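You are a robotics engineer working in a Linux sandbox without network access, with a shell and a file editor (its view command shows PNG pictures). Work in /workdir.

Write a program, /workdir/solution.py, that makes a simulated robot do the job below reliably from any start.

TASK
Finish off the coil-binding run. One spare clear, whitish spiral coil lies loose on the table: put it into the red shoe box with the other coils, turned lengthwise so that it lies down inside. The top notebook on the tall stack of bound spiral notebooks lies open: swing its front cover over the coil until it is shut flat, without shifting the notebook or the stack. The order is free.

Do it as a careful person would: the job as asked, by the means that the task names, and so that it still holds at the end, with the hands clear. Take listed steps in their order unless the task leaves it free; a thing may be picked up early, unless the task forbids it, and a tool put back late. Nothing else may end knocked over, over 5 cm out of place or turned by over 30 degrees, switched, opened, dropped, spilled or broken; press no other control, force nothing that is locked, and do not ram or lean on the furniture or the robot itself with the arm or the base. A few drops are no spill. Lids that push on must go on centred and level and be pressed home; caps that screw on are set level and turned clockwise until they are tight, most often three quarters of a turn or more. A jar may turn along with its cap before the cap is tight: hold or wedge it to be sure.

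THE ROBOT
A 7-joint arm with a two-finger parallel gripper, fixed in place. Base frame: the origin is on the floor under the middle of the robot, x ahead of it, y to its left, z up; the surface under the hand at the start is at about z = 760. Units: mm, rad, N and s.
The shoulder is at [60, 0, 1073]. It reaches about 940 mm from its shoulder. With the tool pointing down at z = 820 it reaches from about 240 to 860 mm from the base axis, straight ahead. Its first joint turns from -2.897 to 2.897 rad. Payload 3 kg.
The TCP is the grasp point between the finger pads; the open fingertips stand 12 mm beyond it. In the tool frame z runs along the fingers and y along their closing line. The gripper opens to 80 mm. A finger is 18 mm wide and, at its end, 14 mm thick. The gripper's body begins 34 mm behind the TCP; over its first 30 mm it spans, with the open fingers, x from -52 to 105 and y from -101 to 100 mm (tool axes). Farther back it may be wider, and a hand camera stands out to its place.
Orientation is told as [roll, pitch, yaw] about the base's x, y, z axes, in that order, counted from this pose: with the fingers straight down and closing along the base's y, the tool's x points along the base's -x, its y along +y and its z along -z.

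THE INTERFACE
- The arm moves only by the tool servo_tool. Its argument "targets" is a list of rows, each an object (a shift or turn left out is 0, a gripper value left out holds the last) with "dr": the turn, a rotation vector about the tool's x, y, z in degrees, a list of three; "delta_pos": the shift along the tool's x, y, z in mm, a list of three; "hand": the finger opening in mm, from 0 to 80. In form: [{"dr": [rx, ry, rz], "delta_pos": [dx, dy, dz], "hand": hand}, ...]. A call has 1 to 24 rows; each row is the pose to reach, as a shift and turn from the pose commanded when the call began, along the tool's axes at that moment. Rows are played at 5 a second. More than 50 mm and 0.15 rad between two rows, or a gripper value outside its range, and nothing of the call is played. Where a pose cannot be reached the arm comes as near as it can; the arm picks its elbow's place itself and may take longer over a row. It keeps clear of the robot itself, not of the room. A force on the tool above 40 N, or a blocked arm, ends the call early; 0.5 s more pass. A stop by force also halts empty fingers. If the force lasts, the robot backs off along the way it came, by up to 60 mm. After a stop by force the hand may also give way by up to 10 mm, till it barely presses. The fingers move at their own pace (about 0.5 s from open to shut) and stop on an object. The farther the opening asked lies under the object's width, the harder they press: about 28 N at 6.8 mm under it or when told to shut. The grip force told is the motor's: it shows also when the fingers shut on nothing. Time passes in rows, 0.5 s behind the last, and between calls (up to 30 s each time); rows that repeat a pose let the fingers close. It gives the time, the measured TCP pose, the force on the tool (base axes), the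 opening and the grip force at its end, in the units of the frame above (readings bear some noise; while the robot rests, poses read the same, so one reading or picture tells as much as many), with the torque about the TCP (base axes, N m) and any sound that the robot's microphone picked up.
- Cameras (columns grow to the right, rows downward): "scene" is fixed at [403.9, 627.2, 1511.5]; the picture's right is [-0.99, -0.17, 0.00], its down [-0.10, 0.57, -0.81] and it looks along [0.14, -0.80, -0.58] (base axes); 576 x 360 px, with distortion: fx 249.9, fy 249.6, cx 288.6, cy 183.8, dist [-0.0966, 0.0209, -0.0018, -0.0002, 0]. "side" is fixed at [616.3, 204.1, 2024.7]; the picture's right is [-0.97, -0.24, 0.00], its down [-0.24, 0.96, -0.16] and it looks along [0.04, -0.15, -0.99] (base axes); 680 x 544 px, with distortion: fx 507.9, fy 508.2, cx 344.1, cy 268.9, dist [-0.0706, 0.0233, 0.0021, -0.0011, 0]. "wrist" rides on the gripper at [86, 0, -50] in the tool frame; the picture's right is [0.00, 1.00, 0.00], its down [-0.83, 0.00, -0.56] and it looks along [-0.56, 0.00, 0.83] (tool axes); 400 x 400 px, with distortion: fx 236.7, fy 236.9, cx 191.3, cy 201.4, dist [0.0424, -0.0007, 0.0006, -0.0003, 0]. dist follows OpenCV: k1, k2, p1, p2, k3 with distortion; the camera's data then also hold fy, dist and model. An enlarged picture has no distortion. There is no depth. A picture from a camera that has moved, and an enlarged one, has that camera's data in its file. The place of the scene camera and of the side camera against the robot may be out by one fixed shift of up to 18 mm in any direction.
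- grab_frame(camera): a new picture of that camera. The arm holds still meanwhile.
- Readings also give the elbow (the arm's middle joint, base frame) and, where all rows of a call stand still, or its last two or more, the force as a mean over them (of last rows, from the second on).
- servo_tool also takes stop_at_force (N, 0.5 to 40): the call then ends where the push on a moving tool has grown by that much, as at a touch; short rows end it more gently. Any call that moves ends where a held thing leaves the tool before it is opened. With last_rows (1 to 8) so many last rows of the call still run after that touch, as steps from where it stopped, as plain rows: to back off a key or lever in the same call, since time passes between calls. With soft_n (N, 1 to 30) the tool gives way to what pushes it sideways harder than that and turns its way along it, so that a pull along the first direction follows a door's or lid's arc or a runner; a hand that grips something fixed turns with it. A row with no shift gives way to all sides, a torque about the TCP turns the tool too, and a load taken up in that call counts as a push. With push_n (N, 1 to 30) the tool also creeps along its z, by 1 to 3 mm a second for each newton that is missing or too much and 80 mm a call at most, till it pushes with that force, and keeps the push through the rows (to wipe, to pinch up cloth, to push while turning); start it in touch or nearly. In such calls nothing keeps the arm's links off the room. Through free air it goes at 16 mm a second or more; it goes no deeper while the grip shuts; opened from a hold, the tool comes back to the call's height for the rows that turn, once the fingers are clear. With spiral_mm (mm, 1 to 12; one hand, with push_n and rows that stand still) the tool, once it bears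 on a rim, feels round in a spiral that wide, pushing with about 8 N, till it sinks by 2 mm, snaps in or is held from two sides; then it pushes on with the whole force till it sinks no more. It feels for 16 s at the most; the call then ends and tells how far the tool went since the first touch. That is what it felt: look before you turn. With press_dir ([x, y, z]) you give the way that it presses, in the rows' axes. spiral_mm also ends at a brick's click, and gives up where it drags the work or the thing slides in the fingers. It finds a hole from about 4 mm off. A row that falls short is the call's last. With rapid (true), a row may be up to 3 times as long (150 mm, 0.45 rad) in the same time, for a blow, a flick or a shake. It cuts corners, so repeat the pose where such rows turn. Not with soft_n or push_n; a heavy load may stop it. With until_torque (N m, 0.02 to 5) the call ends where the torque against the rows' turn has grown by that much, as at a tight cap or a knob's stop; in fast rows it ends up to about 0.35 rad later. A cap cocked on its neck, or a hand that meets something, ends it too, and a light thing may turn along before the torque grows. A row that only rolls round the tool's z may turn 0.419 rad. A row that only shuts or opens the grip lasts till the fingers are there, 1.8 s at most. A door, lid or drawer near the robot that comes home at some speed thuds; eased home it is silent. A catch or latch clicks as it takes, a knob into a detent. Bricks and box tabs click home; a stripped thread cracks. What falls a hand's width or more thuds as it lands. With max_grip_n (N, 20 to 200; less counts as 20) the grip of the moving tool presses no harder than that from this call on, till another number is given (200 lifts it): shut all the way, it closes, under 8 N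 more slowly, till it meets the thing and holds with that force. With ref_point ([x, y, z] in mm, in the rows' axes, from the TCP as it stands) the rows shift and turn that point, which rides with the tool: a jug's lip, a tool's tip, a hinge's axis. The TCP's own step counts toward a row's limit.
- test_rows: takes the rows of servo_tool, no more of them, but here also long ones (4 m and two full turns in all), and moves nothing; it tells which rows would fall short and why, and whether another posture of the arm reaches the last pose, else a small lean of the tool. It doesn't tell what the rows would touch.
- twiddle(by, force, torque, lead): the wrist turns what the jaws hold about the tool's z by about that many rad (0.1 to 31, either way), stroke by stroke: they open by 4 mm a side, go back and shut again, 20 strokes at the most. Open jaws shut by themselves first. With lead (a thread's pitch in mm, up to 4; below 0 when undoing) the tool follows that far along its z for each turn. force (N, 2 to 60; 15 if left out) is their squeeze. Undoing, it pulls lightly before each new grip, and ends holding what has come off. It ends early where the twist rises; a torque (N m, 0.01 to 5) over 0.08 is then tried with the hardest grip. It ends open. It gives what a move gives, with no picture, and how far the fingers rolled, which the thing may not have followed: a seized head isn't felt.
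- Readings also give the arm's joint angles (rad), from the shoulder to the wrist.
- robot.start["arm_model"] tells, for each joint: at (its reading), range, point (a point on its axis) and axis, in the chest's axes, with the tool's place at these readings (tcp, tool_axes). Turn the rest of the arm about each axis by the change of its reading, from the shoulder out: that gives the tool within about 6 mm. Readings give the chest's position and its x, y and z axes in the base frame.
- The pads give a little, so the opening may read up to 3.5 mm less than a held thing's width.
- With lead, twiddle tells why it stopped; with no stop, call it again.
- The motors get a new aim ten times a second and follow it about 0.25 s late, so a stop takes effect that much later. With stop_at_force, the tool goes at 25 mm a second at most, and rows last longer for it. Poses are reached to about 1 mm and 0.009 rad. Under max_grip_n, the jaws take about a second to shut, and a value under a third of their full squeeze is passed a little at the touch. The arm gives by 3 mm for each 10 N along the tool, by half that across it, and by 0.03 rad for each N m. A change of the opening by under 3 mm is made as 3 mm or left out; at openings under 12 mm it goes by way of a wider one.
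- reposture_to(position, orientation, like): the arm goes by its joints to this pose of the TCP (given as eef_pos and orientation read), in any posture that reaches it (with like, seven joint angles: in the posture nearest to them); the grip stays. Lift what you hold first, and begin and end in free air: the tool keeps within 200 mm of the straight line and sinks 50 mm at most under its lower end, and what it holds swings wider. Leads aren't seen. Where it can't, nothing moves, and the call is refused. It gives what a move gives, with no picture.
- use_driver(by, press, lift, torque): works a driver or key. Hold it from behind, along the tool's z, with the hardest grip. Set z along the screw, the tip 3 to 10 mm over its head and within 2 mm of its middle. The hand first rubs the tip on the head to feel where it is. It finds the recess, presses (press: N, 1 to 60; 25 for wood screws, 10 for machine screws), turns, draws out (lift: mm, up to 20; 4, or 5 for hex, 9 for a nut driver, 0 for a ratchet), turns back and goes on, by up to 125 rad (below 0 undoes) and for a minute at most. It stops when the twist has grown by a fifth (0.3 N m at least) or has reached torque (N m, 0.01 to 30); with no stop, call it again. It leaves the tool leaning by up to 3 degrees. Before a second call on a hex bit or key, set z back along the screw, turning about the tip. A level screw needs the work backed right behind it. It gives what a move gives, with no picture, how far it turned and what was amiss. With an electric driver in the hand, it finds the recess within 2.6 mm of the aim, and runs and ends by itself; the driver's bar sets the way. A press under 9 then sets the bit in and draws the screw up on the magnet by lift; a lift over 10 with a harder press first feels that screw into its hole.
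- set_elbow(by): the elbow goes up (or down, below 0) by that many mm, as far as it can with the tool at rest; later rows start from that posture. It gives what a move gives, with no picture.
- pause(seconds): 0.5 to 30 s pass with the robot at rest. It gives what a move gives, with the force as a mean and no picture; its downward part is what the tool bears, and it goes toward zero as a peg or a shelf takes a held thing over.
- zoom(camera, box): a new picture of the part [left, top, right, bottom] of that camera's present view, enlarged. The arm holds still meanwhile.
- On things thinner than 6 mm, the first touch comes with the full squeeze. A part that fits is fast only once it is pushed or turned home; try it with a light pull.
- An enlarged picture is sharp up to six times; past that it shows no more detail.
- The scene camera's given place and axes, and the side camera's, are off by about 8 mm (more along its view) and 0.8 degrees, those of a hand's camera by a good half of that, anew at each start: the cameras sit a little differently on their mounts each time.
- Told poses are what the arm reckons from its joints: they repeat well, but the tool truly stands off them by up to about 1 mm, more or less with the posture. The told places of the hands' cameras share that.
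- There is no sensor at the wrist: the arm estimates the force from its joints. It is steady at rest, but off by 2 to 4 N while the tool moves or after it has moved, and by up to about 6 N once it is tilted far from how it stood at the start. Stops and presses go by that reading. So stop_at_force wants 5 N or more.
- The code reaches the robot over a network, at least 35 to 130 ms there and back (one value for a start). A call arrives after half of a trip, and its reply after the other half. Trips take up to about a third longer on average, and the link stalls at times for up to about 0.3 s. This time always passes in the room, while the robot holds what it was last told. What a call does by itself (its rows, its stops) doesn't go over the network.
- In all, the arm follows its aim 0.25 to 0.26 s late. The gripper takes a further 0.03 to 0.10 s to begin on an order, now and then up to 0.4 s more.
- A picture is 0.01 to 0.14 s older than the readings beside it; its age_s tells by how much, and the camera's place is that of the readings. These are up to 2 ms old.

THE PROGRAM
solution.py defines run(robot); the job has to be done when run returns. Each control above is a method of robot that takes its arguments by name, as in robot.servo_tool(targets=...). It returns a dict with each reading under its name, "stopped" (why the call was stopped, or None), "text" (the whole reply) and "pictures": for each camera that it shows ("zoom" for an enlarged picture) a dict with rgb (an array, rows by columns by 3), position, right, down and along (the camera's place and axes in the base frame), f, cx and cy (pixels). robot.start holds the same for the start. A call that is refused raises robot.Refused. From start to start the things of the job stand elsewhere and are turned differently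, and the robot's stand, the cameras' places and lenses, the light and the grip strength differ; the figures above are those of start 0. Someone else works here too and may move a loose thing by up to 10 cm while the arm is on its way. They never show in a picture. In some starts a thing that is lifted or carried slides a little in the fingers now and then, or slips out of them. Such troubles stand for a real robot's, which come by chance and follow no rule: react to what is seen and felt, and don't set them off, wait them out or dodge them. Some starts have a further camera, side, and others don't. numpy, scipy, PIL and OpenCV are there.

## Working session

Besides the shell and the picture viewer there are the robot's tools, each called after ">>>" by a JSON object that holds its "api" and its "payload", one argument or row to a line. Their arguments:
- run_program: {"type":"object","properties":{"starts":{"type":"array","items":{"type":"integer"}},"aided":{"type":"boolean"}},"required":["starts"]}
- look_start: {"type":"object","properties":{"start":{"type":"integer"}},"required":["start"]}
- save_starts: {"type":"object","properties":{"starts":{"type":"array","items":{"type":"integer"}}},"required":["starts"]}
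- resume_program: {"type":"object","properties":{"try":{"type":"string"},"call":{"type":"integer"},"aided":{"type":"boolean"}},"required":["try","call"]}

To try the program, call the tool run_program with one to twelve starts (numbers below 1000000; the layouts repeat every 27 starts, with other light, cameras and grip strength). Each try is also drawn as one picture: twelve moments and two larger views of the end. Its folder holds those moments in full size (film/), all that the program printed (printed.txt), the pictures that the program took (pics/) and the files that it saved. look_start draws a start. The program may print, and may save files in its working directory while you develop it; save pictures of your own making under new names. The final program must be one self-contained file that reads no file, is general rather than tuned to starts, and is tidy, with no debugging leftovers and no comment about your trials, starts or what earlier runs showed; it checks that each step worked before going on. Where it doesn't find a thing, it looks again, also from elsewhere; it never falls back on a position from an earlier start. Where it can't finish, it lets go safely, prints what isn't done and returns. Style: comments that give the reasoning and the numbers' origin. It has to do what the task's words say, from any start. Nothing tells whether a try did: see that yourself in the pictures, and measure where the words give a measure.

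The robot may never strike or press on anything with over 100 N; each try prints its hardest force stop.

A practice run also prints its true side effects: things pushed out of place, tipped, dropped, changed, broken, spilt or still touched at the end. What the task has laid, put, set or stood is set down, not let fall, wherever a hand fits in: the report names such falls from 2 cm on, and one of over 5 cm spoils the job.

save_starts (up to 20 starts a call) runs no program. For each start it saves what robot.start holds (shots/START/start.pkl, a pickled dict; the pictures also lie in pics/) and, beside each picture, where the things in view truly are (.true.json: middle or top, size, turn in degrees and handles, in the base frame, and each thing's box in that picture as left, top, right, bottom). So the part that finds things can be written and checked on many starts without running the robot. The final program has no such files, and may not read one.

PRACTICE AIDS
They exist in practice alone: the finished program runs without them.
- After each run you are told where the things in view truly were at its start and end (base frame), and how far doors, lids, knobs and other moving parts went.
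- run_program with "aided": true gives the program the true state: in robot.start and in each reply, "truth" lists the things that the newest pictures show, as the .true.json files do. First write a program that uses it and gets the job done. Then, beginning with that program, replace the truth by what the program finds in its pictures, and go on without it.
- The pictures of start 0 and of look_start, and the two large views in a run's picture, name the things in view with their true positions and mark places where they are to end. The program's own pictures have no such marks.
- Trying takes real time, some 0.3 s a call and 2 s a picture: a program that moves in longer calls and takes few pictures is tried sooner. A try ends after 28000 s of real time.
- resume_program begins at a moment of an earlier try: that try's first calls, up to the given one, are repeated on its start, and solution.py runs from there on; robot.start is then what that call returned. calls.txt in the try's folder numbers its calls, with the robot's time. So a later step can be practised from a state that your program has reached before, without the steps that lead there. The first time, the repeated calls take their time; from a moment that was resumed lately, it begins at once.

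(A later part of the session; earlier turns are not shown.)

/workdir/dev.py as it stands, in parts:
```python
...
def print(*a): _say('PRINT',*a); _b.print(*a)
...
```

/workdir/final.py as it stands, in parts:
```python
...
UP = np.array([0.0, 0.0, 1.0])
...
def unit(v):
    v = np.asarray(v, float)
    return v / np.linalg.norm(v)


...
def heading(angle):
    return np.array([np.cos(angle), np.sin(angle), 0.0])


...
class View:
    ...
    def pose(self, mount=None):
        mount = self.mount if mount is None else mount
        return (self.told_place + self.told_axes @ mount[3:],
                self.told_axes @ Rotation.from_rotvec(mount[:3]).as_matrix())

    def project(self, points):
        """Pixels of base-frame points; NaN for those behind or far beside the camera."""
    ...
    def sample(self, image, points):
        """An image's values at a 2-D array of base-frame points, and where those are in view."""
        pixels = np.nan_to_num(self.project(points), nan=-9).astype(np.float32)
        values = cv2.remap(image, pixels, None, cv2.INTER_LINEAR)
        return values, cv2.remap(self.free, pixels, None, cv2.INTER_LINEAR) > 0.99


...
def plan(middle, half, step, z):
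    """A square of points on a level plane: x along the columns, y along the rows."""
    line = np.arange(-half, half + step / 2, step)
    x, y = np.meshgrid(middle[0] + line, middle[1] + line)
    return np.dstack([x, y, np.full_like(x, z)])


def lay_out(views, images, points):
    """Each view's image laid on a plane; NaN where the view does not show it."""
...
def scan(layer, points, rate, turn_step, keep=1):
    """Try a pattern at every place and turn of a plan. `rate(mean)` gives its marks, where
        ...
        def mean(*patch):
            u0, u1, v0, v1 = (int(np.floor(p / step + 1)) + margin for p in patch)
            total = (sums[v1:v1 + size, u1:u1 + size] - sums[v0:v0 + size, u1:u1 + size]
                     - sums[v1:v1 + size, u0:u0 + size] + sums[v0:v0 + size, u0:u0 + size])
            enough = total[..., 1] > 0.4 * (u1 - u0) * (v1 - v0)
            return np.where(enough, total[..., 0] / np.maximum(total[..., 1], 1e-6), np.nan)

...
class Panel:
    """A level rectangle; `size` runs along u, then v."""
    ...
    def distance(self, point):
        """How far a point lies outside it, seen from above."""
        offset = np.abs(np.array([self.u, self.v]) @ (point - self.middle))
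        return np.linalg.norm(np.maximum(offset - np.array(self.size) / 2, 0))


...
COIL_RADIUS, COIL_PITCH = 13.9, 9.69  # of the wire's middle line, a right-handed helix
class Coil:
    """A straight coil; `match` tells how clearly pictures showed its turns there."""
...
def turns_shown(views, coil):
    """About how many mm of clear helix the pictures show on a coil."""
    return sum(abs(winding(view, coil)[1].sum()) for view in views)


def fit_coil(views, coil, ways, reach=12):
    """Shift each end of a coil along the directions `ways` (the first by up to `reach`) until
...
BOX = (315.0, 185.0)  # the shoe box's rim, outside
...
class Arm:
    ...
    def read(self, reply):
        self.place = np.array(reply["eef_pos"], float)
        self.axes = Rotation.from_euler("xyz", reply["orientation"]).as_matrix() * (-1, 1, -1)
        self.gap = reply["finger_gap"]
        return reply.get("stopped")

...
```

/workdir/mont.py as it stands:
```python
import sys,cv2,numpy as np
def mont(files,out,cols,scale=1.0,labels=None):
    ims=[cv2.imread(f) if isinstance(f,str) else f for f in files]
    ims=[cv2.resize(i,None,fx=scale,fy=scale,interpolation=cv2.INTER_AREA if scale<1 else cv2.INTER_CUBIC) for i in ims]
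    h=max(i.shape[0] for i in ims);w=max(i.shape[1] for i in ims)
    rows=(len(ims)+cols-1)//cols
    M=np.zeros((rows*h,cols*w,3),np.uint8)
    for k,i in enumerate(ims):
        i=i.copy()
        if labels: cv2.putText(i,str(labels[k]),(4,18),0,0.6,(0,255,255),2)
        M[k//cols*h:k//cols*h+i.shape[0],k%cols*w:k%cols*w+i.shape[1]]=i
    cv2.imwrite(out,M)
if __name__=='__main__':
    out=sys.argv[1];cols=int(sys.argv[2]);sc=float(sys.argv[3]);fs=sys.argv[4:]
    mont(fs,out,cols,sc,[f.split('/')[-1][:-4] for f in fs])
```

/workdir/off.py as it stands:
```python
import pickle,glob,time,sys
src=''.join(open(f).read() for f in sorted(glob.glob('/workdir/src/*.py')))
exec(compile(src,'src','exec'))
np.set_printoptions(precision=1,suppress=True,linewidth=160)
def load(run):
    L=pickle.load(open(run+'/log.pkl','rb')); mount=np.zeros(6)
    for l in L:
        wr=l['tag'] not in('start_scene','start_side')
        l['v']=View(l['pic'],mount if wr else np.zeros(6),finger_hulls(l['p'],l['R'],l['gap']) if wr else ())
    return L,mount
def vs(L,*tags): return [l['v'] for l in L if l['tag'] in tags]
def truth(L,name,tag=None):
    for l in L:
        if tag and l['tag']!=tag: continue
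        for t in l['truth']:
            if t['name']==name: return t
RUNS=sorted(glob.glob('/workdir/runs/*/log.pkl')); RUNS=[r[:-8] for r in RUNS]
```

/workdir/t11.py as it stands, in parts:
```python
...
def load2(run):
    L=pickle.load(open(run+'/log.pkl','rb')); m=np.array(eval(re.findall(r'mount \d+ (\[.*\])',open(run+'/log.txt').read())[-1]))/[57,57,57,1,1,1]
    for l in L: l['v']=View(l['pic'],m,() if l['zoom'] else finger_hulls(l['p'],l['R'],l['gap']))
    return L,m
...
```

>>> {"api": "run_program", "payload": {
  "starts": [54,55,56,57,58,59,60,61,62,63],
  "aided": true
}}

```text
start 54: the program ran to its end; ended at 121 s after 80 calls; force stops 0; side effects: coil was dropped, not set down; binding coil was let fall 10 cm into its place; picture: runs/014_start54/film.png
truly, at the start (base frame, mm): binding coil middle [635.0, 288.0, 775.0], turned -1.0 degrees; shoe box middle [529.0, -109.0, 816.0], turned -14.0 degrees; notebook cover middle [853.0, 108.0, 1012.0], turned to 180.0 degrees (shut 0.0, open 180.0)
truly, at the end (base frame, mm): binding coil middle [521.0, -11.0, 844.0], turned -31.0 degrees; shoe box middle [529.0, -109.0, 816.0], turned -14.0 degrees; notebook cover middle [849.0, -118.0, 1028.0], turned to -0.0 degrees (shut 0.0, open 180.0); spiral notebook middle [849.0, -101.0, 1020.0], turned -91.0 degrees; spiral notebook middle [847.0, -97.0, 986.0], turned -91.0 degrees; spiral notebook middle [847.0, -135.0, 1003.0], turned 89.0 degrees; spiral notebook middle [844.0, -93.0, 952.0], turned -91.0 degrees; spiral notebook middle [845.0, -128.0, 969.0], turned 89.0 degrees; spiral notebook middle [842.0, -93.0, 919.0], turned -91.0 degrees; spiral notebook middle [842.0, -130.0, 936.0], turned 89.0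 degrees; spiral notebook middle [840.0, -126.0, 902.0], turned 89.0 degrees; spiral notebook middle [839.0, -90.0, 885.0], turned -91.0 degrees; spiral notebook middle [837.0, -123.0, 869.0], turned 89.0 degrees; spiral notebook middle [837.0, -89.0, 852.0], turned -91.0 degrees; binding coil middle [549.0, -111.0, 778.0], turned -14.0 degrees; binding coil middle [589.0, -128.0, 778.0], turned -14.0 degrees
truly, parts that move: notebook cover turns from 0 (shut) to 180 (open) degrees: 180 at the start, -0 to 180 on the way, -0 at the end

start 55: the program ran to its end; ended at 122 s after 79 calls; force stops 0; side effects: coil was dropped, not set down; binding coil was let fall 10 cm into its place; picture: runs/014_start55/film.png
truly, at the start (base frame, mm): binding coil middle [635.0, 238.0, 775.0], turned -1.0 degrees; shoe box middle [413.0, -150.0, 816.0], turned -76.0 degrees; notebook cover middle [853.0, 58.0, 1012.0], turned to 180.0 degrees (shut 0.0, open 180.0)
truly, at the end (base frame, mm): binding coil middle [449.0, -67.0, 845.0], turned -71.0 degrees; shoe box middle [413.0, -150.0, 816.0], turned -76.0 degrees; notebook cover middle [849.0, -168.0, 1028.0], turned to -0.0 degrees (shut 0.0, open 180.0); spiral notebook middle [849.0, -151.0, 1020.0], turned -91.0 degrees; spiral notebook middle [847.0, -147.0, 986.0], turned -91.0 degrees; spiral notebook middle [847.0, -185.0, 1003.0], turned 89.0 degrees; binding coil middle [401.0, -85.0, 778.0], turned -75.0 degrees; binding coil middle [404.0, -129.0, 778.0], turned -76.0 degrees; spiral notebook middle [844.0, -143.0, 952.0], turned -91.0 degrees; spiral notebook middle [845.0, -178.0, 969.0], turned 89.0 degrees; binding coil middle [421.0, -169.0, 778.0], turned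 -76.0 degrees; binding coil middle [425.0, -212.0, 778.0], turned -76.0 degrees; spiral notebook middle [842.0, -143.0, 919.0], turned -91.0 degrees; spiral notebook middle [842.0, -180.0, 936.0], turned 89.0 degrees
truly, parts that move: notebook cover turns from 0 (shut) to 180 (open) degrees: 180 at the start, -0 to 180 on the way, -0 at the end

start 56: the program ran to its end; ended at 124 s after 80 calls; force stops 0; side effects: coil was dropped, not set down; binding coil was let fall 17 cm into its place; picture: runs/014_start56/film.png
truly, at the start (base frame, mm): binding coil middle [635.0, 388.0, 775.0], turned -1.0 degrees; shoe box middle [383.0, -157.0, 816.0], turned -135.0 degrees; notebook cover middle [853.0, 208.0, 1012.0], turned to 180.0 degrees (shut 0.0, open 180.0)
truly, at the end (base frame, mm): binding coil middle [488.0, 59.0, 774.0], turned -125.0 degrees; shoe box middle [383.0, -157.0, 816.0], turned -135.0 degrees; notebook cover middle [849.0, -18.0, 1028.0], turned to -0.0 degrees (shut 0.0, open 180.0); binding coil middle [432.0, -113.0, 778.0], turned -135.0 degrees; spiral notebook middle [847.0, -35.0, 1003.0], turned 89.0 degrees; binding coil middle [397.0, -139.0, 778.0], turned -135.0 degrees; spiral notebook middle [849.0, -1.0, 1020.0], turned -91.0 degrees; binding coil middle [371.0, -173.0, 778.0], turned -135.0 degrees; spiral notebook middle [845.0, -28.0, 969.0], turned 89.0 degrees; spiral notebook middle [847.0, 3.0, 986.0], turned -91.0 degrees
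truly, parts that move: notebook cover turns from 0 (shut) to 180 (open) degrees: 180 at the start, -0 to 180 on the way, -0 at the end; punch lever turns from 0 (shut) to 62 (open) degrees: -0 at the start, -0 to -0 on the way, -0 at the end

start 57: the program ran to its end; ended at 126 s after 80 calls; force stops 0; side effects: coil was dropped, not set down; binding coil was let fall 9 cm into its place; picture: runs/014_start57/film.png
truly, at the start (base frame, mm): binding coil middle [635.0, 338.0, 775.0], turned -1.0 degrees; shoe box middle [372.0, -24.0, 816.0], turned -71.0 degrees; notebook cover middle [853.0, 158.0, 1012.0], turned to 180.0 degrees (shut 0.0, open 180.0)
truly, at the end (base frame, mm): binding coil middle [424.0, 37.0, 857.0], turned -42.0 degrees; shoe box middle [372.0, -24.0, 816.0], turned -71.0 degrees; notebook cover middle [849.0, -68.0, 1028.0], turned to -0.0 degrees (shut 0.0, open 180.0); binding coil middle [354.0, 39.0, 778.0], turned -71.0 degrees; binding coil middle [362.0, -3.0, 778.0], turned -71.0 degrees; binding coil middle [381.0, -42.0, 778.0], turned -71.0 degrees
truly, parts that move: notebook cover turns from 0 (shut) to 180 (open) degrees: 180 at the start, -0 to 180 on the way, -0 at the end

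start 58: the program ran to its end; ended at 125 s after 79 calls; force stops 0; side effects: coil was dropped, not set down; binding coil was let fall 7 cm into its place; picture: runs/014_start58/film.png
truly, at the start (base frame, mm): binding coil middle [635.0, 338.0, 775.0], turned -1.0 degrees; shoe box middle [398.0, -207.0, 816.0], turned -34.0 degrees; notebook cover middle [853.0, 158.0, 1012.0], turned to 180.0 degrees (shut 0.0, open 180.0)
truly, at the end (base frame, mm): binding coil middle [433.0, -143.0, 879.0], turned -37.0 degrees; shoe box middle [398.0, -207.0, 816.0], turned -34.0 degrees; notebook cover middle [849.0, -68.0, 1028.0], turned to -0.0 degrees (shut 0.0, open 180.0); spiral notebook middle [847.0, -85.0, 1003.0], turned 89.0 degrees; spiral notebook middle [849.0, -50.0, 1020.0], turned -91.0 degrees; spiral notebook middle [845.0, -78.0, 969.0], turned 89.0 degrees; spiral notebook middle [847.0, -47.0, 986.0], turned -91.0 degrees; binding coil middle [416.0, -216.0, 778.0], turned -34.0 degrees; binding coil middle [449.0, -245.0, 778.0], turned -34.0 degrees; binding coil middle [377.0, -197.0, 778.0], turned -34.0 degrees; spiral notebook middle [842.0, -79.0, 936.0], turned 89.0 degrees; spiral notebook middle [844.0, -43.0, 952.0], turned -91.0 degrees; binding coil middle [345.0, -168.0, 778.0], turned -34.0 degrees
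truly, parts that move: notebook cover turns from 0 (shut) to 180 (open) degrees: 180 at the start, -0 to 180 on the way, -0 at the end; punch lever turns from 0 (shut) to 62 (open) degrees: -0 at the start, -0 to -0 on the way, -0 at the end

start 59: the program ran to its end; ended at 117 s after 80 calls; force stops 0; side effects: coil was dropped, not set down; binding coil was let fall 9 cm into its place; picture: runs/014_start59/film.png
truly, at the start (base frame, mm): binding coil middle [688.0, -210.0, 775.0], turned -46.0 degrees; shoe box middle [265.0, -394.0, 816.0], turned -76.0 degrees; notebook cover middle [715.0, -491.0, 1012.0], turned to 180.0 degrees (shut 0.0, open 180.0)
truly, at the end (base frame, mm): binding coil middle [370.0, -314.0, 860.0], turned -41.0 degrees; shoe box middle [265.0, -394.0, 816.0], turned -76.0 degrees; notebook cover middle [552.0, -648.0, 1028.0], turned to -0.0 degrees (shut 0.0, open 180.0); spiral notebook middle [565.0, -636.0, 1020.0], turned -136.0 degrees; spiral notebook middle [539.0, -659.0, 1003.0], turned 44.0 degrees; spiral notebook middle [566.0, -632.0, 986.0], turned -136.0 degrees; spiral notebook middle [542.0, -653.0, 969.0], turned 44.0 degrees; spiral notebook middle [567.0, -627.0, 952.0], turned -136.0 degrees; spiral notebook middle [540.0, -652.0, 936.0], turned 44.0 degrees; spiral notebook middle [565.0, -626.0, 919.0], turned -136.0 degrees; spiral notebook middle [541.0, -648.0, 902.0], turned 44.0 degrees; binding coil middle [273.0, -413.0, 778.0], turned -76.0 degrees; spiral notebook middle [565.0, -621.0, 885.0], turned -136.0 degrees; binding coil middle [257.0, -372.0, 778.0], turned -76.0 degrees; binding coil middle [278.0, -456.0, 778.0], turned -76.0 degrees; binding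 coil middle [252.0, -329.0, 778.0], turned -76.0 degrees
truly, parts that move: notebook cover turns from 0 (shut) to 180 (open) degrees: 180 at the start, -0 to 180 on the way, -0 at the end

start 60: the program ran to its end; ended at 124 s after 79 calls; force stops 0; side effects: coil was dropped, not set down; binding coil was let fall 12 cm into its place; picture: runs/014_start60/film.png
truly, at the start (base frame, mm): binding coil middle [635.0, 338.0, 775.0], turned -1.0 degrees; shoe box middle [439.0, -80.0, 816.0], turned -138.0 degrees; notebook cover middle [853.0, 158.0, 1012.0], turned to 180.0 degrees (shut 0.0, open 180.0)
truly, at the end (base frame, mm): binding coil middle [462.0, -2.0, 832.0], turned -136.0 degrees; shoe box middle [439.0, -80.0, 816.0], turned -138.0 degrees; notebook cover middle [849.0, -68.0, 1028.0], turned to -0.0 degrees (shut 0.0, open 180.0); spiral notebook middle [849.0, -51.0, 1020.0], turned -91.0 degrees; spiral notebook middle [847.0, -47.0, 986.0], turned -91.0 degrees; spiral notebook middle [847.0, -85.0, 1003.0], turned 89.0 degrees; binding coil middle [488.0, -31.0, 778.0], turned -138.0 degrees; spiral notebook middle [845.0, -78.0, 969.0], turned 89.0 degrees; spiral notebook middle [844.0, -43.0, 952.0], turned -91.0 degrees; binding coil middle [454.0, -63.0, 778.0], turned -138.0 degrees; binding coil middle [426.0, -96.0, 778.0], turned -138.0 degrees; spiral notebook middle [842.0, -80.0, 936.0], turned 89.0 degrees; spiral notebook middle [842.0, -43.0, 919.0], turned -91.0 degrees
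truly, parts that move: notebook cover turns from 0 (shut) to 180 (open) degrees: 180 at the start, -0 to 180 on the way, -0 at the end

start 61: the program ran to its end; ended at 119 s after 79 calls; force stops 0; side effects: coil was dropped, not set down; binding coil was let fall 10 cm into its place; picture: runs/014_start61/film.png
truly, at the start (base frame, mm): binding coil middle [635.0, 338.0, 775.0], turned -1.0 degrees; shoe box middle [368.0, -190.0, 816.0], turned -40.0 degrees; notebook cover middle [853.0, 158.0, 1012.0], turned to 180.0 degrees (shut 0.0, open 180.0)
truly, at the end (base frame, mm): binding coil middle [415.0, -84.0, 857.0], turned -25.0 degrees; shoe box middle [368.0, -190.0, 816.0], turned -40.0 degrees; notebook cover middle [849.0, -68.0, 1028.0], turned to -0.0 degrees (shut 0.0, open 180.0); binding coil middle [385.0, -201.0, 778.0], turned -40.0 degrees; spiral notebook middle [847.0, -85.0, 1003.0], turned 89.0 degrees; spiral notebook middle [849.0, -51.0, 1020.0], turned -91.0 degrees; binding coil middle [414.0, -233.0, 778.0], turned -40.0 degrees; binding coil middle [349.0, -177.0, 778.0], turned -40.0 degrees; binding coil middle [320.0, -145.0, 778.0], turned -40.0 degrees; spiral notebook middle [847.0, -47.0, 986.0], turned -91.0 degrees; spiral notebook middle [845.0, -78.0, 969.0], turned 89.0 degrees
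truly, parts that move: notebook cover turns from 0 (shut) to 180 (open) degrees: 180 at the start, -0 to 180 on the way, -0 at the end; punch lever turns from 0 (shut) to 62 (open) degrees: -0 at the start, -0 to -0 on the way, -0 at the end

start 62: the program ran to its end; ended at 123 s after 80 calls; force stops 0; side effects: coil was dropped, not set down; binding coil was let fall 11 cm into its place; picture: runs/014_start62/film.png
truly, at the start (base frame, mm): binding coil middle [635.0, 238.0, 775.0], turned -1.0 degrees; shoe box middle [418.0, -168.0, 816.0], turned -19.0 degrees; notebook cover middle [853.0, 58.0, 1012.0], turned to 180.0 degrees (shut 0.0, open 180.0)
truly, at the end (base frame, mm): binding coil middle [430.0, -112.0, 834.0], turned -37.0 degrees; shoe box middle [418.0, -168.0, 816.0], turned -19.0 degrees; notebook cover middle [849.0, -168.0, 1028.0], turned to -0.0 degrees (shut 0.0, open 180.0); spiral notebook middle [849.0, -151.0, 1020.0], turned -91.0 degrees; spiral notebook middle [847.0, -147.0, 986.0], turned -91.0 degrees; spiral notebook middle [847.0, -185.0, 1003.0], turned 89.0 degrees; spiral notebook middle [845.0, -178.0, 969.0], turned 89.0 degrees; spiral notebook middle [844.0, -143.0, 952.0], turned -91.0 degrees; binding coil middle [477.0, -192.0, 778.0], turned -19.0 degrees; binding coil middle [455.0, -183.0, 778.0], turned -17.0 degrees; binding coil middle [400.0, -161.0, 778.0], turned -19.0 degrees; spiral notebook middle [842.0, -180.0, 936.0], turned 89.0 degrees; spiral notebook middle [842.0, -143.0, 919.0], turned -91.0 degrees; binding coil middle [357.0, -144.0, 778.0], turned -19.0 degrees
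truly, parts that move: notebook cover turns from 0 (shut) to 180 (open) degrees: 180 at the start, -0 to 180 on the way, -0 at the end

start 63: the program ran to its end; ended at 120 s after 80 calls; force stops 0; side effects: coil was dropped, not set down; binding coil was let fall 18 cm into its place; picture: runs/014_start63/film.png
truly, at the start (base frame, mm): binding coil middle [635.0, 338.0, 775.0], turned -1.0 degrees; shoe box middle [410.0, -34.0, 816.0], turned -96.0 degrees; notebook cover middle [853.0, 158.0, 1012.0], turned to 180.0 degrees (shut 0.0, open 180.0)
truly, at the end (base frame, mm): binding coil middle [486.0, 115.0, 775.0], turned -97.0 degrees; shoe box middle [410.0, -34.0, 816.0], turned -96.0 degrees; notebook cover middle [849.0, -68.0, 1028.0], turned to -0.0 degrees (shut 0.0, open 180.0); binding coil middle [420.0, 31.0, 778.0], turned -96.0 degrees; binding coil middle [409.0, -11.0, 778.0], turned -96.0 degrees; spiral notebook middle [849.0, -50.0, 1020.0], turned -91.0 degrees; binding coil middle [411.0, -54.0, 778.0], turned -96.0 degrees; spiral notebook middle [847.0, -47.0, 986.0], turned -91.0 degrees
truly, parts that move: notebook cover turns from 0 (shut) to 180 (open) degrees: 180 at the start, -0 to 180 on the way, -0 at the end
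```

```bash
cd /workdir && cat > t15.py <<'EOF'
from t11 import *
from mont import mont
I=[];T=[]
for r in sorted(glob.glob('runs/014_*')):
    L,m=load2(r)
    for l in L:
        if l['tag']=='after' and l['zoom']: I.append(l['pic']['rgb'][:,:,::-1].copy()); T.append(r[-2:])
print(I[0].shape)
print([t for t in L[-1]['truth'] if t['name']=='binding coil'][0], L[-2]['truth'][:1])
mont(I,'v/a.png',5,0.75,T)
EOF
python3 t15.py
```

```text
(400, 400, 3)
{'name': 'binding coil', 'centre': [486.0, 115.0, 775.0], 'size': [30.0, 287.0, 30.0], 'yaw': -97.0, 'tilt': 64, 'foot_top_z': [754.0, 795.0]} [{'name': 'binding coil', 'centre': [486.0, 115.0, 775.0], 'size': [30.0, 287.0, 30.0], 'yaw': -97.0, 'tilt': 64, 'foot_top_z': [754.0, 795.0]}]
```

View /workdir/v/a.png

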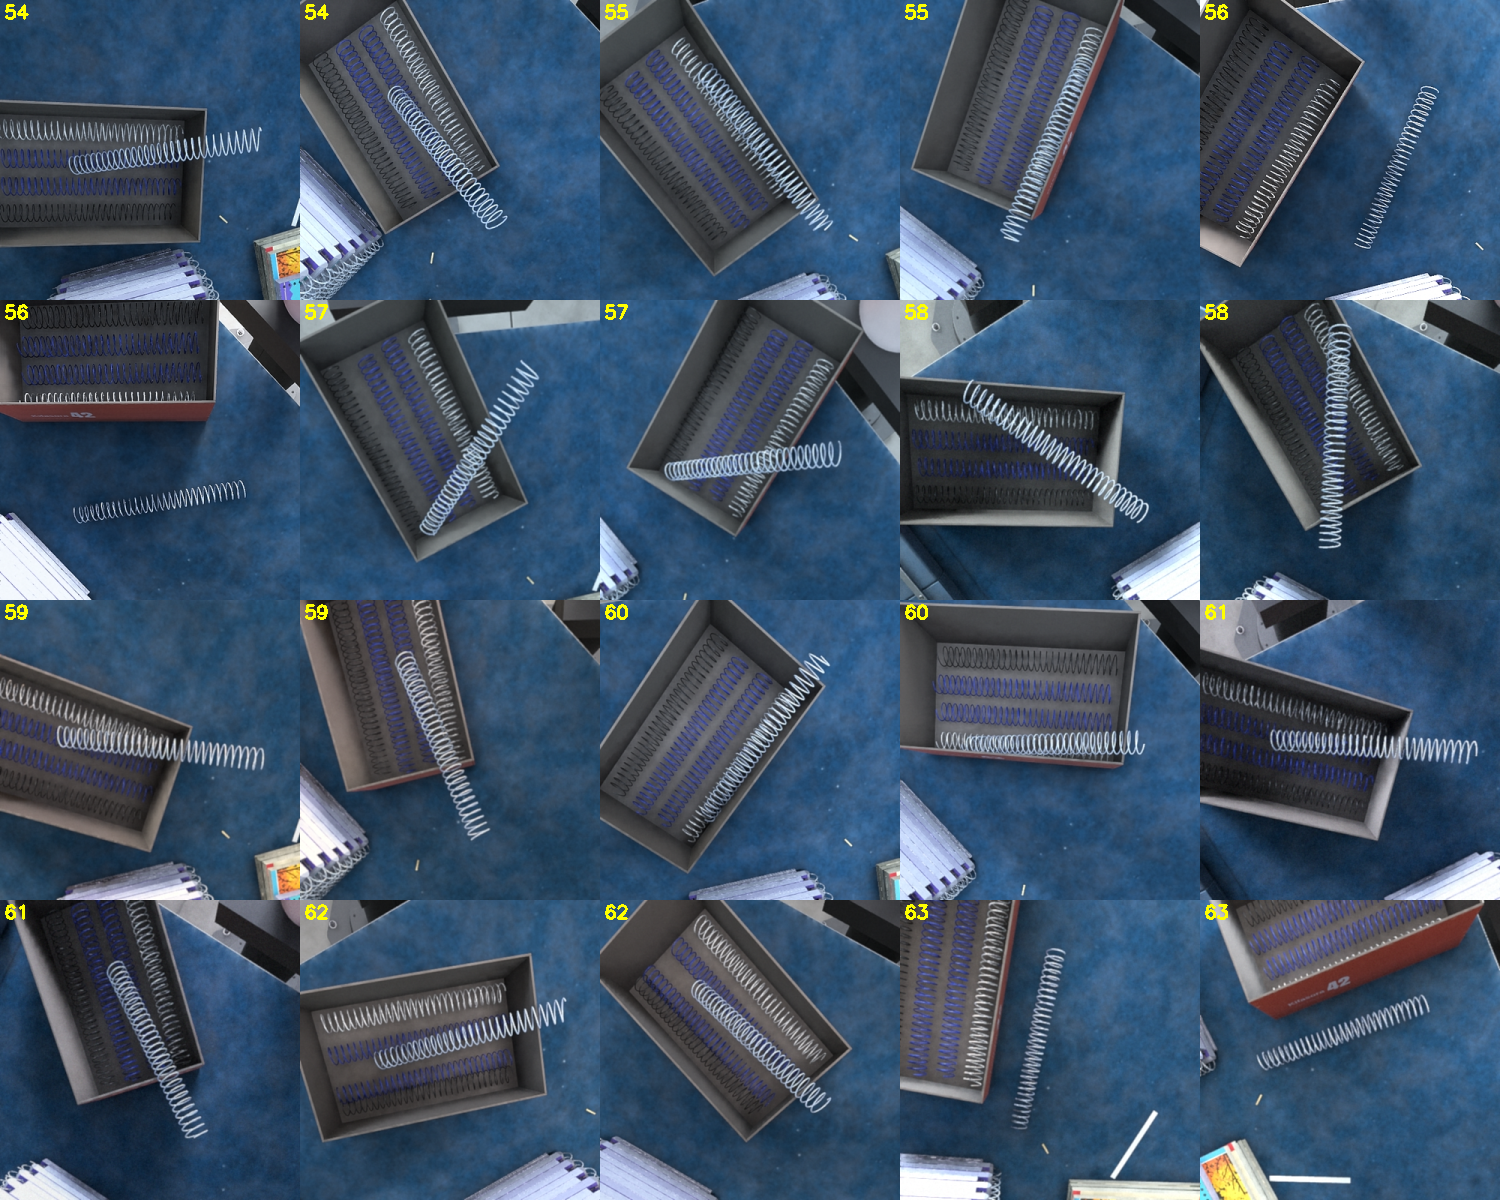

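```bash
cd /workdir && cat > t16.py <<'EOF'
from t11 import *
from mont import mont
def pale_wire(view, points):
    """How far thin things stand out brightly on a plan."""
    values, seen = view.sample(view.log_red, points)
    return cv2.morphologyEx(values, cv2.MORPH_TOPHAT, np.ones((7, 7))) * seen

def ripples(view, points):
    wire = pale_wire(view, points)
    step=points[0,1,0]-points[0,0,0]
    offsets = plan((0, 0), 20*step, step, 0)
    best = 0
    for angle in np.arange(0, np.pi, np.pi / 15):
        along, across = offsets @ heading(angle), offsets @ heading(angle + np.pi / 2)
        kernel = across * np.exp(-(along / 13) ** 2 - (across / 13) ** 2 + 2j * np.pi * along / COIL_PITCH)
        kernel /= np.abs(kernel).sum()
        best = np.maximum(best, np.hypot(cv2.filter2D(wire, -1, kernel.real), cv2.filter2D(wire, -1, kernel.imag)))
    return best
if __name__=='__main__':
  I=[];T=[]
  for r in sorted(glob.glob('runs/014_*')):
    L,m=load2(r); k=truth(L,'binding coil','after'); 
    for l in L:
        if l['tag']=='after' and l['zoom']:
            P=plan(k['centre'],250,1.4,840); t0=time.time()
            a=ripples(l['v'],P); b=pale_wire(l['v'],P)
            I.append(np.dstack([(b*150).clip(0,255)]*2+[(a*1200).clip(0,255)]).astype(np.uint8)); T.append(r[-2:])
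  print(time.time()-t0)
  mont(I,'v/a.png',5,0.8,T)
EOF
python3 t16.py
```

```text
0.15413975715637207
```

View /workdir/v/a.png

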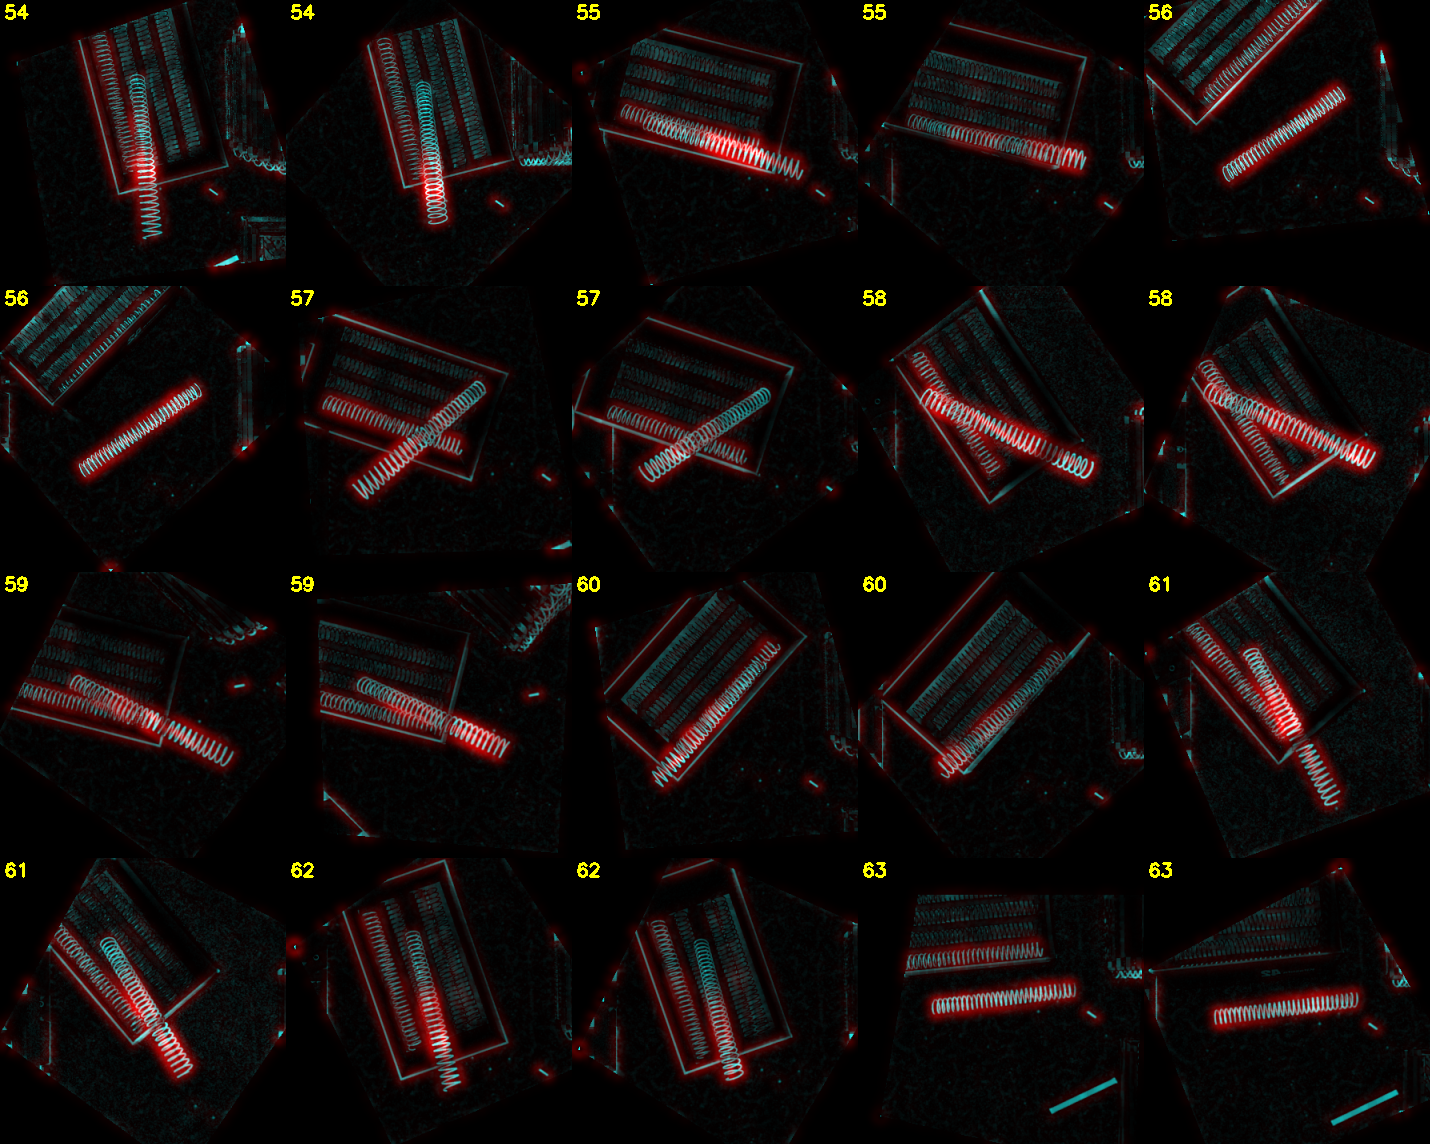

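```bash
cd /workdir && cat > t17.py <<'EOF'
from t11 import *
from mont import mont
def wire(view):
    return np.minimum(cv2.morphologyEx(view.log_red, cv2.MORPH_TOPHAT, np.ones((9, 9))),1)
def band(length):
    def rate(mean):
        q=length/4
        inside = np.min([mean(u, u + q, v, v + 12) for u in (-2*q, -q, 0, q) for v in (-12, 0)], 0)
        return inside - np.fmin(mean(-2*q, 2*q, 22, 38), mean(-2*q, 2*q, -38, -22))
    return rate
def across(coil):
    side=unit(np.cross(UP,coil.direction)); return [side,np.cross(coil.direction,side)]
def find_leaning(views, table, middle):
    points = plan(middle, 300, 3, table + 80)
    fits=[]
    for view in views:
        eye=view.pose()[0]
        for guess in scan(lay_out([view],[wire(view)],points)[0], points, band(200), 3, keep=2):
            sights=guess.place+np.outer((-90,90),heading(guess.angle))-eye
            def at(heights):
                ends=eye+sights*((np.array(heights)-eye[2])/sights[:,2])[:,None]
                return Coil(ends.mean(0),ends[1]-ends[0])
            H=table+np.arange(15,220,10)
            c=max(map(at,itertools.product(H,H)),key=lambda c:turns_shown(views,c))
            for _ in range(2): c=fit_coil(views,c,across(c),reach=6)
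            c.g=guess.mark; fits.append(c)
    return sorted(fits,key=lambda c:-c.match)
def draw(v,c,im,col):
    p=v.project(c.ends()); 
    if np.isfinite(p).all(): cv2.line(im,tuple(p[0].astype(int)),tuple(p[1].astype(int)),col,1)
if __name__=='__main__':
  for tag in ('after','after_box'):
   for r in sorted(glob.glob('runs/014_*')):
    L,m=load2(r); k=truth(L,'binding coil',tag); 
    V=[l['v'] for l in L if l['tag']==tag and l['zoom']]; t0=time.time()
    F=find_leaning(V,760,np.array(k['centre']))
    print(r[-2:],k['centre'],' | '.join('%s %.0f° m%.2f g%.2f'%((c.middle-k['centre']).round(),abs(np.degrees(np.arcsin(c.direction[2]))),c.match,c.g) for c in F),'%.1fs'%(time.time()-t0))
EOF
python3 t17.py
```

```text
54 [521.0, -11.0, 844.0] [1. 3. 0.] 27° m0.32 g0.49 | [1. 3. 1.] 27° m0.32 g0.43 | [  70. -115.  -67.] 0° m0.26 g0.42 | [  70. -115.  -68.] 0° m0.26 g0.41 3.4s
55 [449.0, -67.0, 845.0] [ 2.  0. -0.] 17° m0.29 g0.51 | [2. 0. 0.] 17° m0.29 g0.43 | [ -22. -146.  -69.] 0° m0.25 g0.22 | [ -22. -146.  -69.] 0° m0.25 g0.17 3.0s
56 [488.0, 59.0, 774.0] [-0.  1. -0.] 0° m0.37 g0.58 | [-1.  2.  0.] 0° m0.36 g0.63 | [ -57. -171.    3.] 0° m0.22 g0.59 | [ -56. -172.    3.] 0° m0.22 g0.29 3.3s
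57 [424.0, 37.0, 857.0] [-69.   4. -81.] 1° m0.32 g0.11 | [-2.  1.  2.] 27° m0.30 g0.44 | [-2.  1.  2.] 27° m0.30 g0.44 | [ -42. -137.  -81.] 0° m0.18 g0.11 3.1s
58 [433.0, -143.0, 879.0] [4. 1. 0.] 5° m0.34 g0.43 | [3. 0. 0.] 5° m0.34 g0.41 | [-62. -33.  20.] 4° m0.06 g0.17 | [ -60. -140.   41.] 4° m0.03 g0.10 3.3s
59 [370.0, -314.0, 860.0] [ 4.  2. -1.] 15° m0.30 g0.45 | [ 4.  2. -1.] 15° m0.30 g0.44 | [-114.  -14.  -86.] 0° m0.25 g0.30 | [ -94. -143.  -86.] 0° m0.16 g0.19 3.1s
60 [462.0, -2.0, 832.0] [ -75. -116.  -56.] 0° m0.26 g0.21 | [-5.  5.  2.] 22° m0.25 g0.57 | [ 27. -32. -55.] 1° m0.21 g0.46 | [ -39. -165.  -43.] 14° m0.03 g0.16 3.3s
61 [415.0, -84.0, 857.0] [-95. -59. -81.] 0° m0.32 g0.34 | [-0.  2. -1.] 19° m0.29 g0.38 | [-0.  2. -1.] 19° m0.29 g0.45 | [  -8. -157.  -82.] 1° m0.08 g0.22 3.1s
62 [430.0, -112.0, 834.0] [-73. -32. -57.] 0° m0.32 g0.22 | [1. 0. 0.] 24° m0.30 g0.44 | [ 1.  0. -0.] 24° m0.30 g0.43 | [ 47. -80. -59.] 1° m0.19 g0.10 3.5s
63 [486.0, 115.0, 775.0] [-1.  0. -1.] 0° m0.42 g0.49 | [ 0.  0. -1.] 0° m0.42 g0.50 | [46. -5. -2.] 2° m0.23 g0.09 | [ -85. -103.    6.] 4° m0.10 g0.06 3.1s
54 [521.0, -11.0, 844.0] [ 0.  3. -0.] 27° m0.31 g0.42 | [0. 3. 0.] 27° m0.31 g0.38 | [  70. -114.  -67.] 0° m0.25 g0.43 | [  70. -115.  -68.] 0° m0.25 g0.33 3.3s
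55 [449.0, -67.0, 845.0] [ 2.  1. -1.] 17° m0.31 g0.51 | [ -22. -146.  -69.] 0° m0.26 g0.26 | [-47. -19. -68.] 0° m0.21 g0.45 | [116.  29.  60.] 25° m0.10 g0.23 3.2s
56 [488.0, 59.0, 774.0] [-0.  2. -0.] 1° m0.36 g0.63 | [-0.  1.  1.] 0° m0.36 g0.67 | [ -57. -170.    3.] 1° m0.31 g0.55 | [ -57. -170.    3.] 1° m0.31 g0.51 3.3s
57 [424.0, 37.0, 857.0] [-1.  2.  2.] 27° m0.31 g0.43 | [-1.  2.  2.] 27° m0.31 g0.47 | [ -42. -136.  -80.] 0° m0.19 g0.17 | [ -38. -134.  -80.] 0° m0.19 g0.09 3.0s
58 [433.0, -143.0, 879.0] [ 1. -1.  0.] 4° m0.34 g0.38 | [ 1. -0. -0.] 5° m0.34 g0.42 | [ 1. -1.  0.] 4° m0.34 g0.23 | [ 1. -1.  0.] 4° m0.34 g0.12 3.2s
59 [370.0, -314.0, 860.0] [-1. -0. -2.] 15° m0.32 g0.43 | [-1. -0. -2.] 15° m0.32 g0.43 | [-119.  -15.  -84.] 0° m0.18 g0.29 | [-119.  -15.  -84.] 0° m0.18 g0.34 3.1s
60 [462.0, -2.0, 832.0] [-5.  5.  2.] 22° m0.24 g0.51 | [-5.  6.  2.] 22° m0.24 g0.55 | [ -32. -149.   28.] 22° m0.02 g0.21 | [  47. -180.  -47.] 5° m0.01 g0.12 3.2s
61 [415.0, -84.0, 857.0] [ 1.  1. -1.] 19° m0.38 g0.43 | [ 1.  1. -1.] 19° m0.38 g0.34 | [-95. -61. -80.] 0° m0.26 g0.37 | [   2. -146.  -80.] 1° m0.08 g0.09 3.0s
62 [430.0, -112.0, 834.0] [-73. -31. -57.] 0° m0.28 g0.08 | [1. 1. 0.] 24° m0.27 g0.42 | [ 1.  1. -0.] 24° m0.27 g0.39 | [ 40. -75. -51.] 12° m0.02 g0.12 3.2s
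63 [486.0, 115.0, 775.0] [-4.  2. -1.] 0° m0.39 g0.53 | [-5.  2. -1.] 0° m0.39 g0.51 | [-67. -83.   3.] 0° m0.33 g0.17 | [ -86. -211.    3.] 0° m0.21 g0.14 3.2s
```

```bash
cd /workdir && cat > t18.py <<'EOF'
from t17 import *
def getbox(r):
    a=re.findall(r'fit_box -> Panel\(\[(.*?)\] (.*?)°',open(r+'/log.txt').read())[-1]; return Panel([float(x) for x in a[0].split()],np.radians(float(a[1])),BOX)
def pale(views,box):
    u,v=np.meshgrid(np.arange(-139.5,140,1.),np.arange(-88,89,1.))
    P=box.middle+u[...,None]*box.u+v[...,None]*box.v-UP*90
    o=0
    for w in views:
        val,seen=w.sample(w.log_red,P)
        th=cv2.morphologyEx(val,cv2.MORPH_TOPHAT,np.ones((1,11)))
        th=np.minimum(th,val-np.median(val[seen]))*seen
        o=o+np.maximum(th-0.1,0).sum(0).reshape(4,-1).mean(1)
    return o
if __name__=='__main__':
  np.set_printoptions(precision=2)
  for r in sorted(glob.glob('runs/014_*')):
    L,m=load2(r); box=getbox(r)
    print(r[-2:],pale([l['v'] for l in L if l['tag']=='after_box' and l['zoom']],box)/pale([l['v'] for l in L if l['tag']=='before' and l['zoom']],box))
  for r in sorted(glob.glob('runs/01[23]_*')):
    L,m=load2(r); box=getbox(r); k=re.findall(r'fit_coil -> Coil\(\[(.*?)\]',[l for l in open(r+'/log.txt').read().split('plan_grasps')][0])[-1]; k=np.array(k.split(),float)
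    o=[]
    for tag,mid in (('measure_coil',k),('lies_in_box',box.middle)):
        V=[l['v'] for l in L if l['tag']==tag and l['zoom']]
        F=find_leaning(V,760,mid)
        o.append(' '.join('ok%.2f'%c.match if np.linalg.norm(c.middle-k)<8 else 'in%.2f'%c.match if box.distance(c.middle)==0 and c.ends()[:,2].max()<810 else '%s%.2f'%(c.middle.round() if c.match>.08 else 'x',c.match) for c in F))
    print(r[-2:],' || '.join(o))
EOF
python3 t18.py
```

```text
54 [1.02 1.47 2.11 2.35]
55 [1.1  1.36 1.4  1.64]
56 [0.99 1.05 0.95 0.91]
57 [0.91 0.89 0.93 2.19]
58 [0.95 1.75 2.66 3.72]
59 [0.98 1.37 2.28 2.15]
60 [0.85 1.14 1.34 1.75]
61 [0.97 1.81 2.59 3.67]
62 [1.05 1.82 2.07 2.43]
63 [1.05 1.01 0.86 0.97]
27 ok0.38 ok0.38 x0.04 x0.00 || in0.30 in0.29 x0.03 x0.00
28 ok0.38 ok0.38 x0.07 x0.07 || in0.29 in0.27 x0.01 x0.01
29 ok0.37 ok0.37 x0.08 x0.02 || in0.36 in0.33 in0.33 x0.04
33 ok0.38 ok0.38 x0.08 x0.07 || in0.34 in0.34 in0.22 x-0.00
35 ok0.37 ok0.37 x0.08 x0.01 || in0.25 in0.25 in0.03 x0.01
36 ok0.37 ok0.37 x0.06 x0.02 || in0.25 in0.25 x0.01 x0.01
38 ok0.37 ok0.37 x0.06 x0.02 || in0.26 in0.25 in0.25 x0.03
40 ok0.38 ok0.38 x0.06 x0.04 || in0.31 in0.31 x0.07 x0.02
41 ok0.37 ok0.37 x0.07 x0.07 || in0.28 in0.27 in0.18 x0.00
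42 ok0.37 ok0.37 x0.06 x0.04 || in0.10 in0.06 x0.04 x0.04
43 ok0.37 ok0.37 x0.07 x0.01 || in0.30 in0.27 in0.20 x0.04
44 ok0.38 ok0.38 x0.07 x0.07 || in0.24 in0.23 x0.04 x0.02
32 ok0.37 ok0.37 x0.07 x0.06 || in0.25 in0.25 x0.02 x0.01
39 ok0.38 ok0.38 x0.06 x0.02 || in0.25 in0.21 x0.05 in0.02
45 ok0.38 ok0.38 x0.08 x0.06 || in0.23 in0.20 x0.01 x0.00
47 ok0.38 ok0.37 x0.08 x0.07 || in0.29 in0.28 in0.18 x0.05
48 ok0.38 ok0.38 x0.07 x0.06 || in0.29 in0.29 x0.02 x0.00
49 ok0.39 ok0.39 x0.07 x0.07 || in0.37 in0.37 in0.24 x0.02
50 ok0.37 ok0.37 x0.05 x0.05 || in0.33 in0.33 in0.24 x0.03
51 ok0.37 ok0.37 x0.07 x0.07 || in0.25 in0.13 x0.08 x0.03
52 ok0.36 ok0.36 [781. 389. 829.]0.09 x0.08 || in0.27 in0.27 x0.03 x0.01
53 ok0.35 ok0.34 [777. 286. 841.]0.08 x0.03 || in0.28 in0.25 x0.06 x0.02
```

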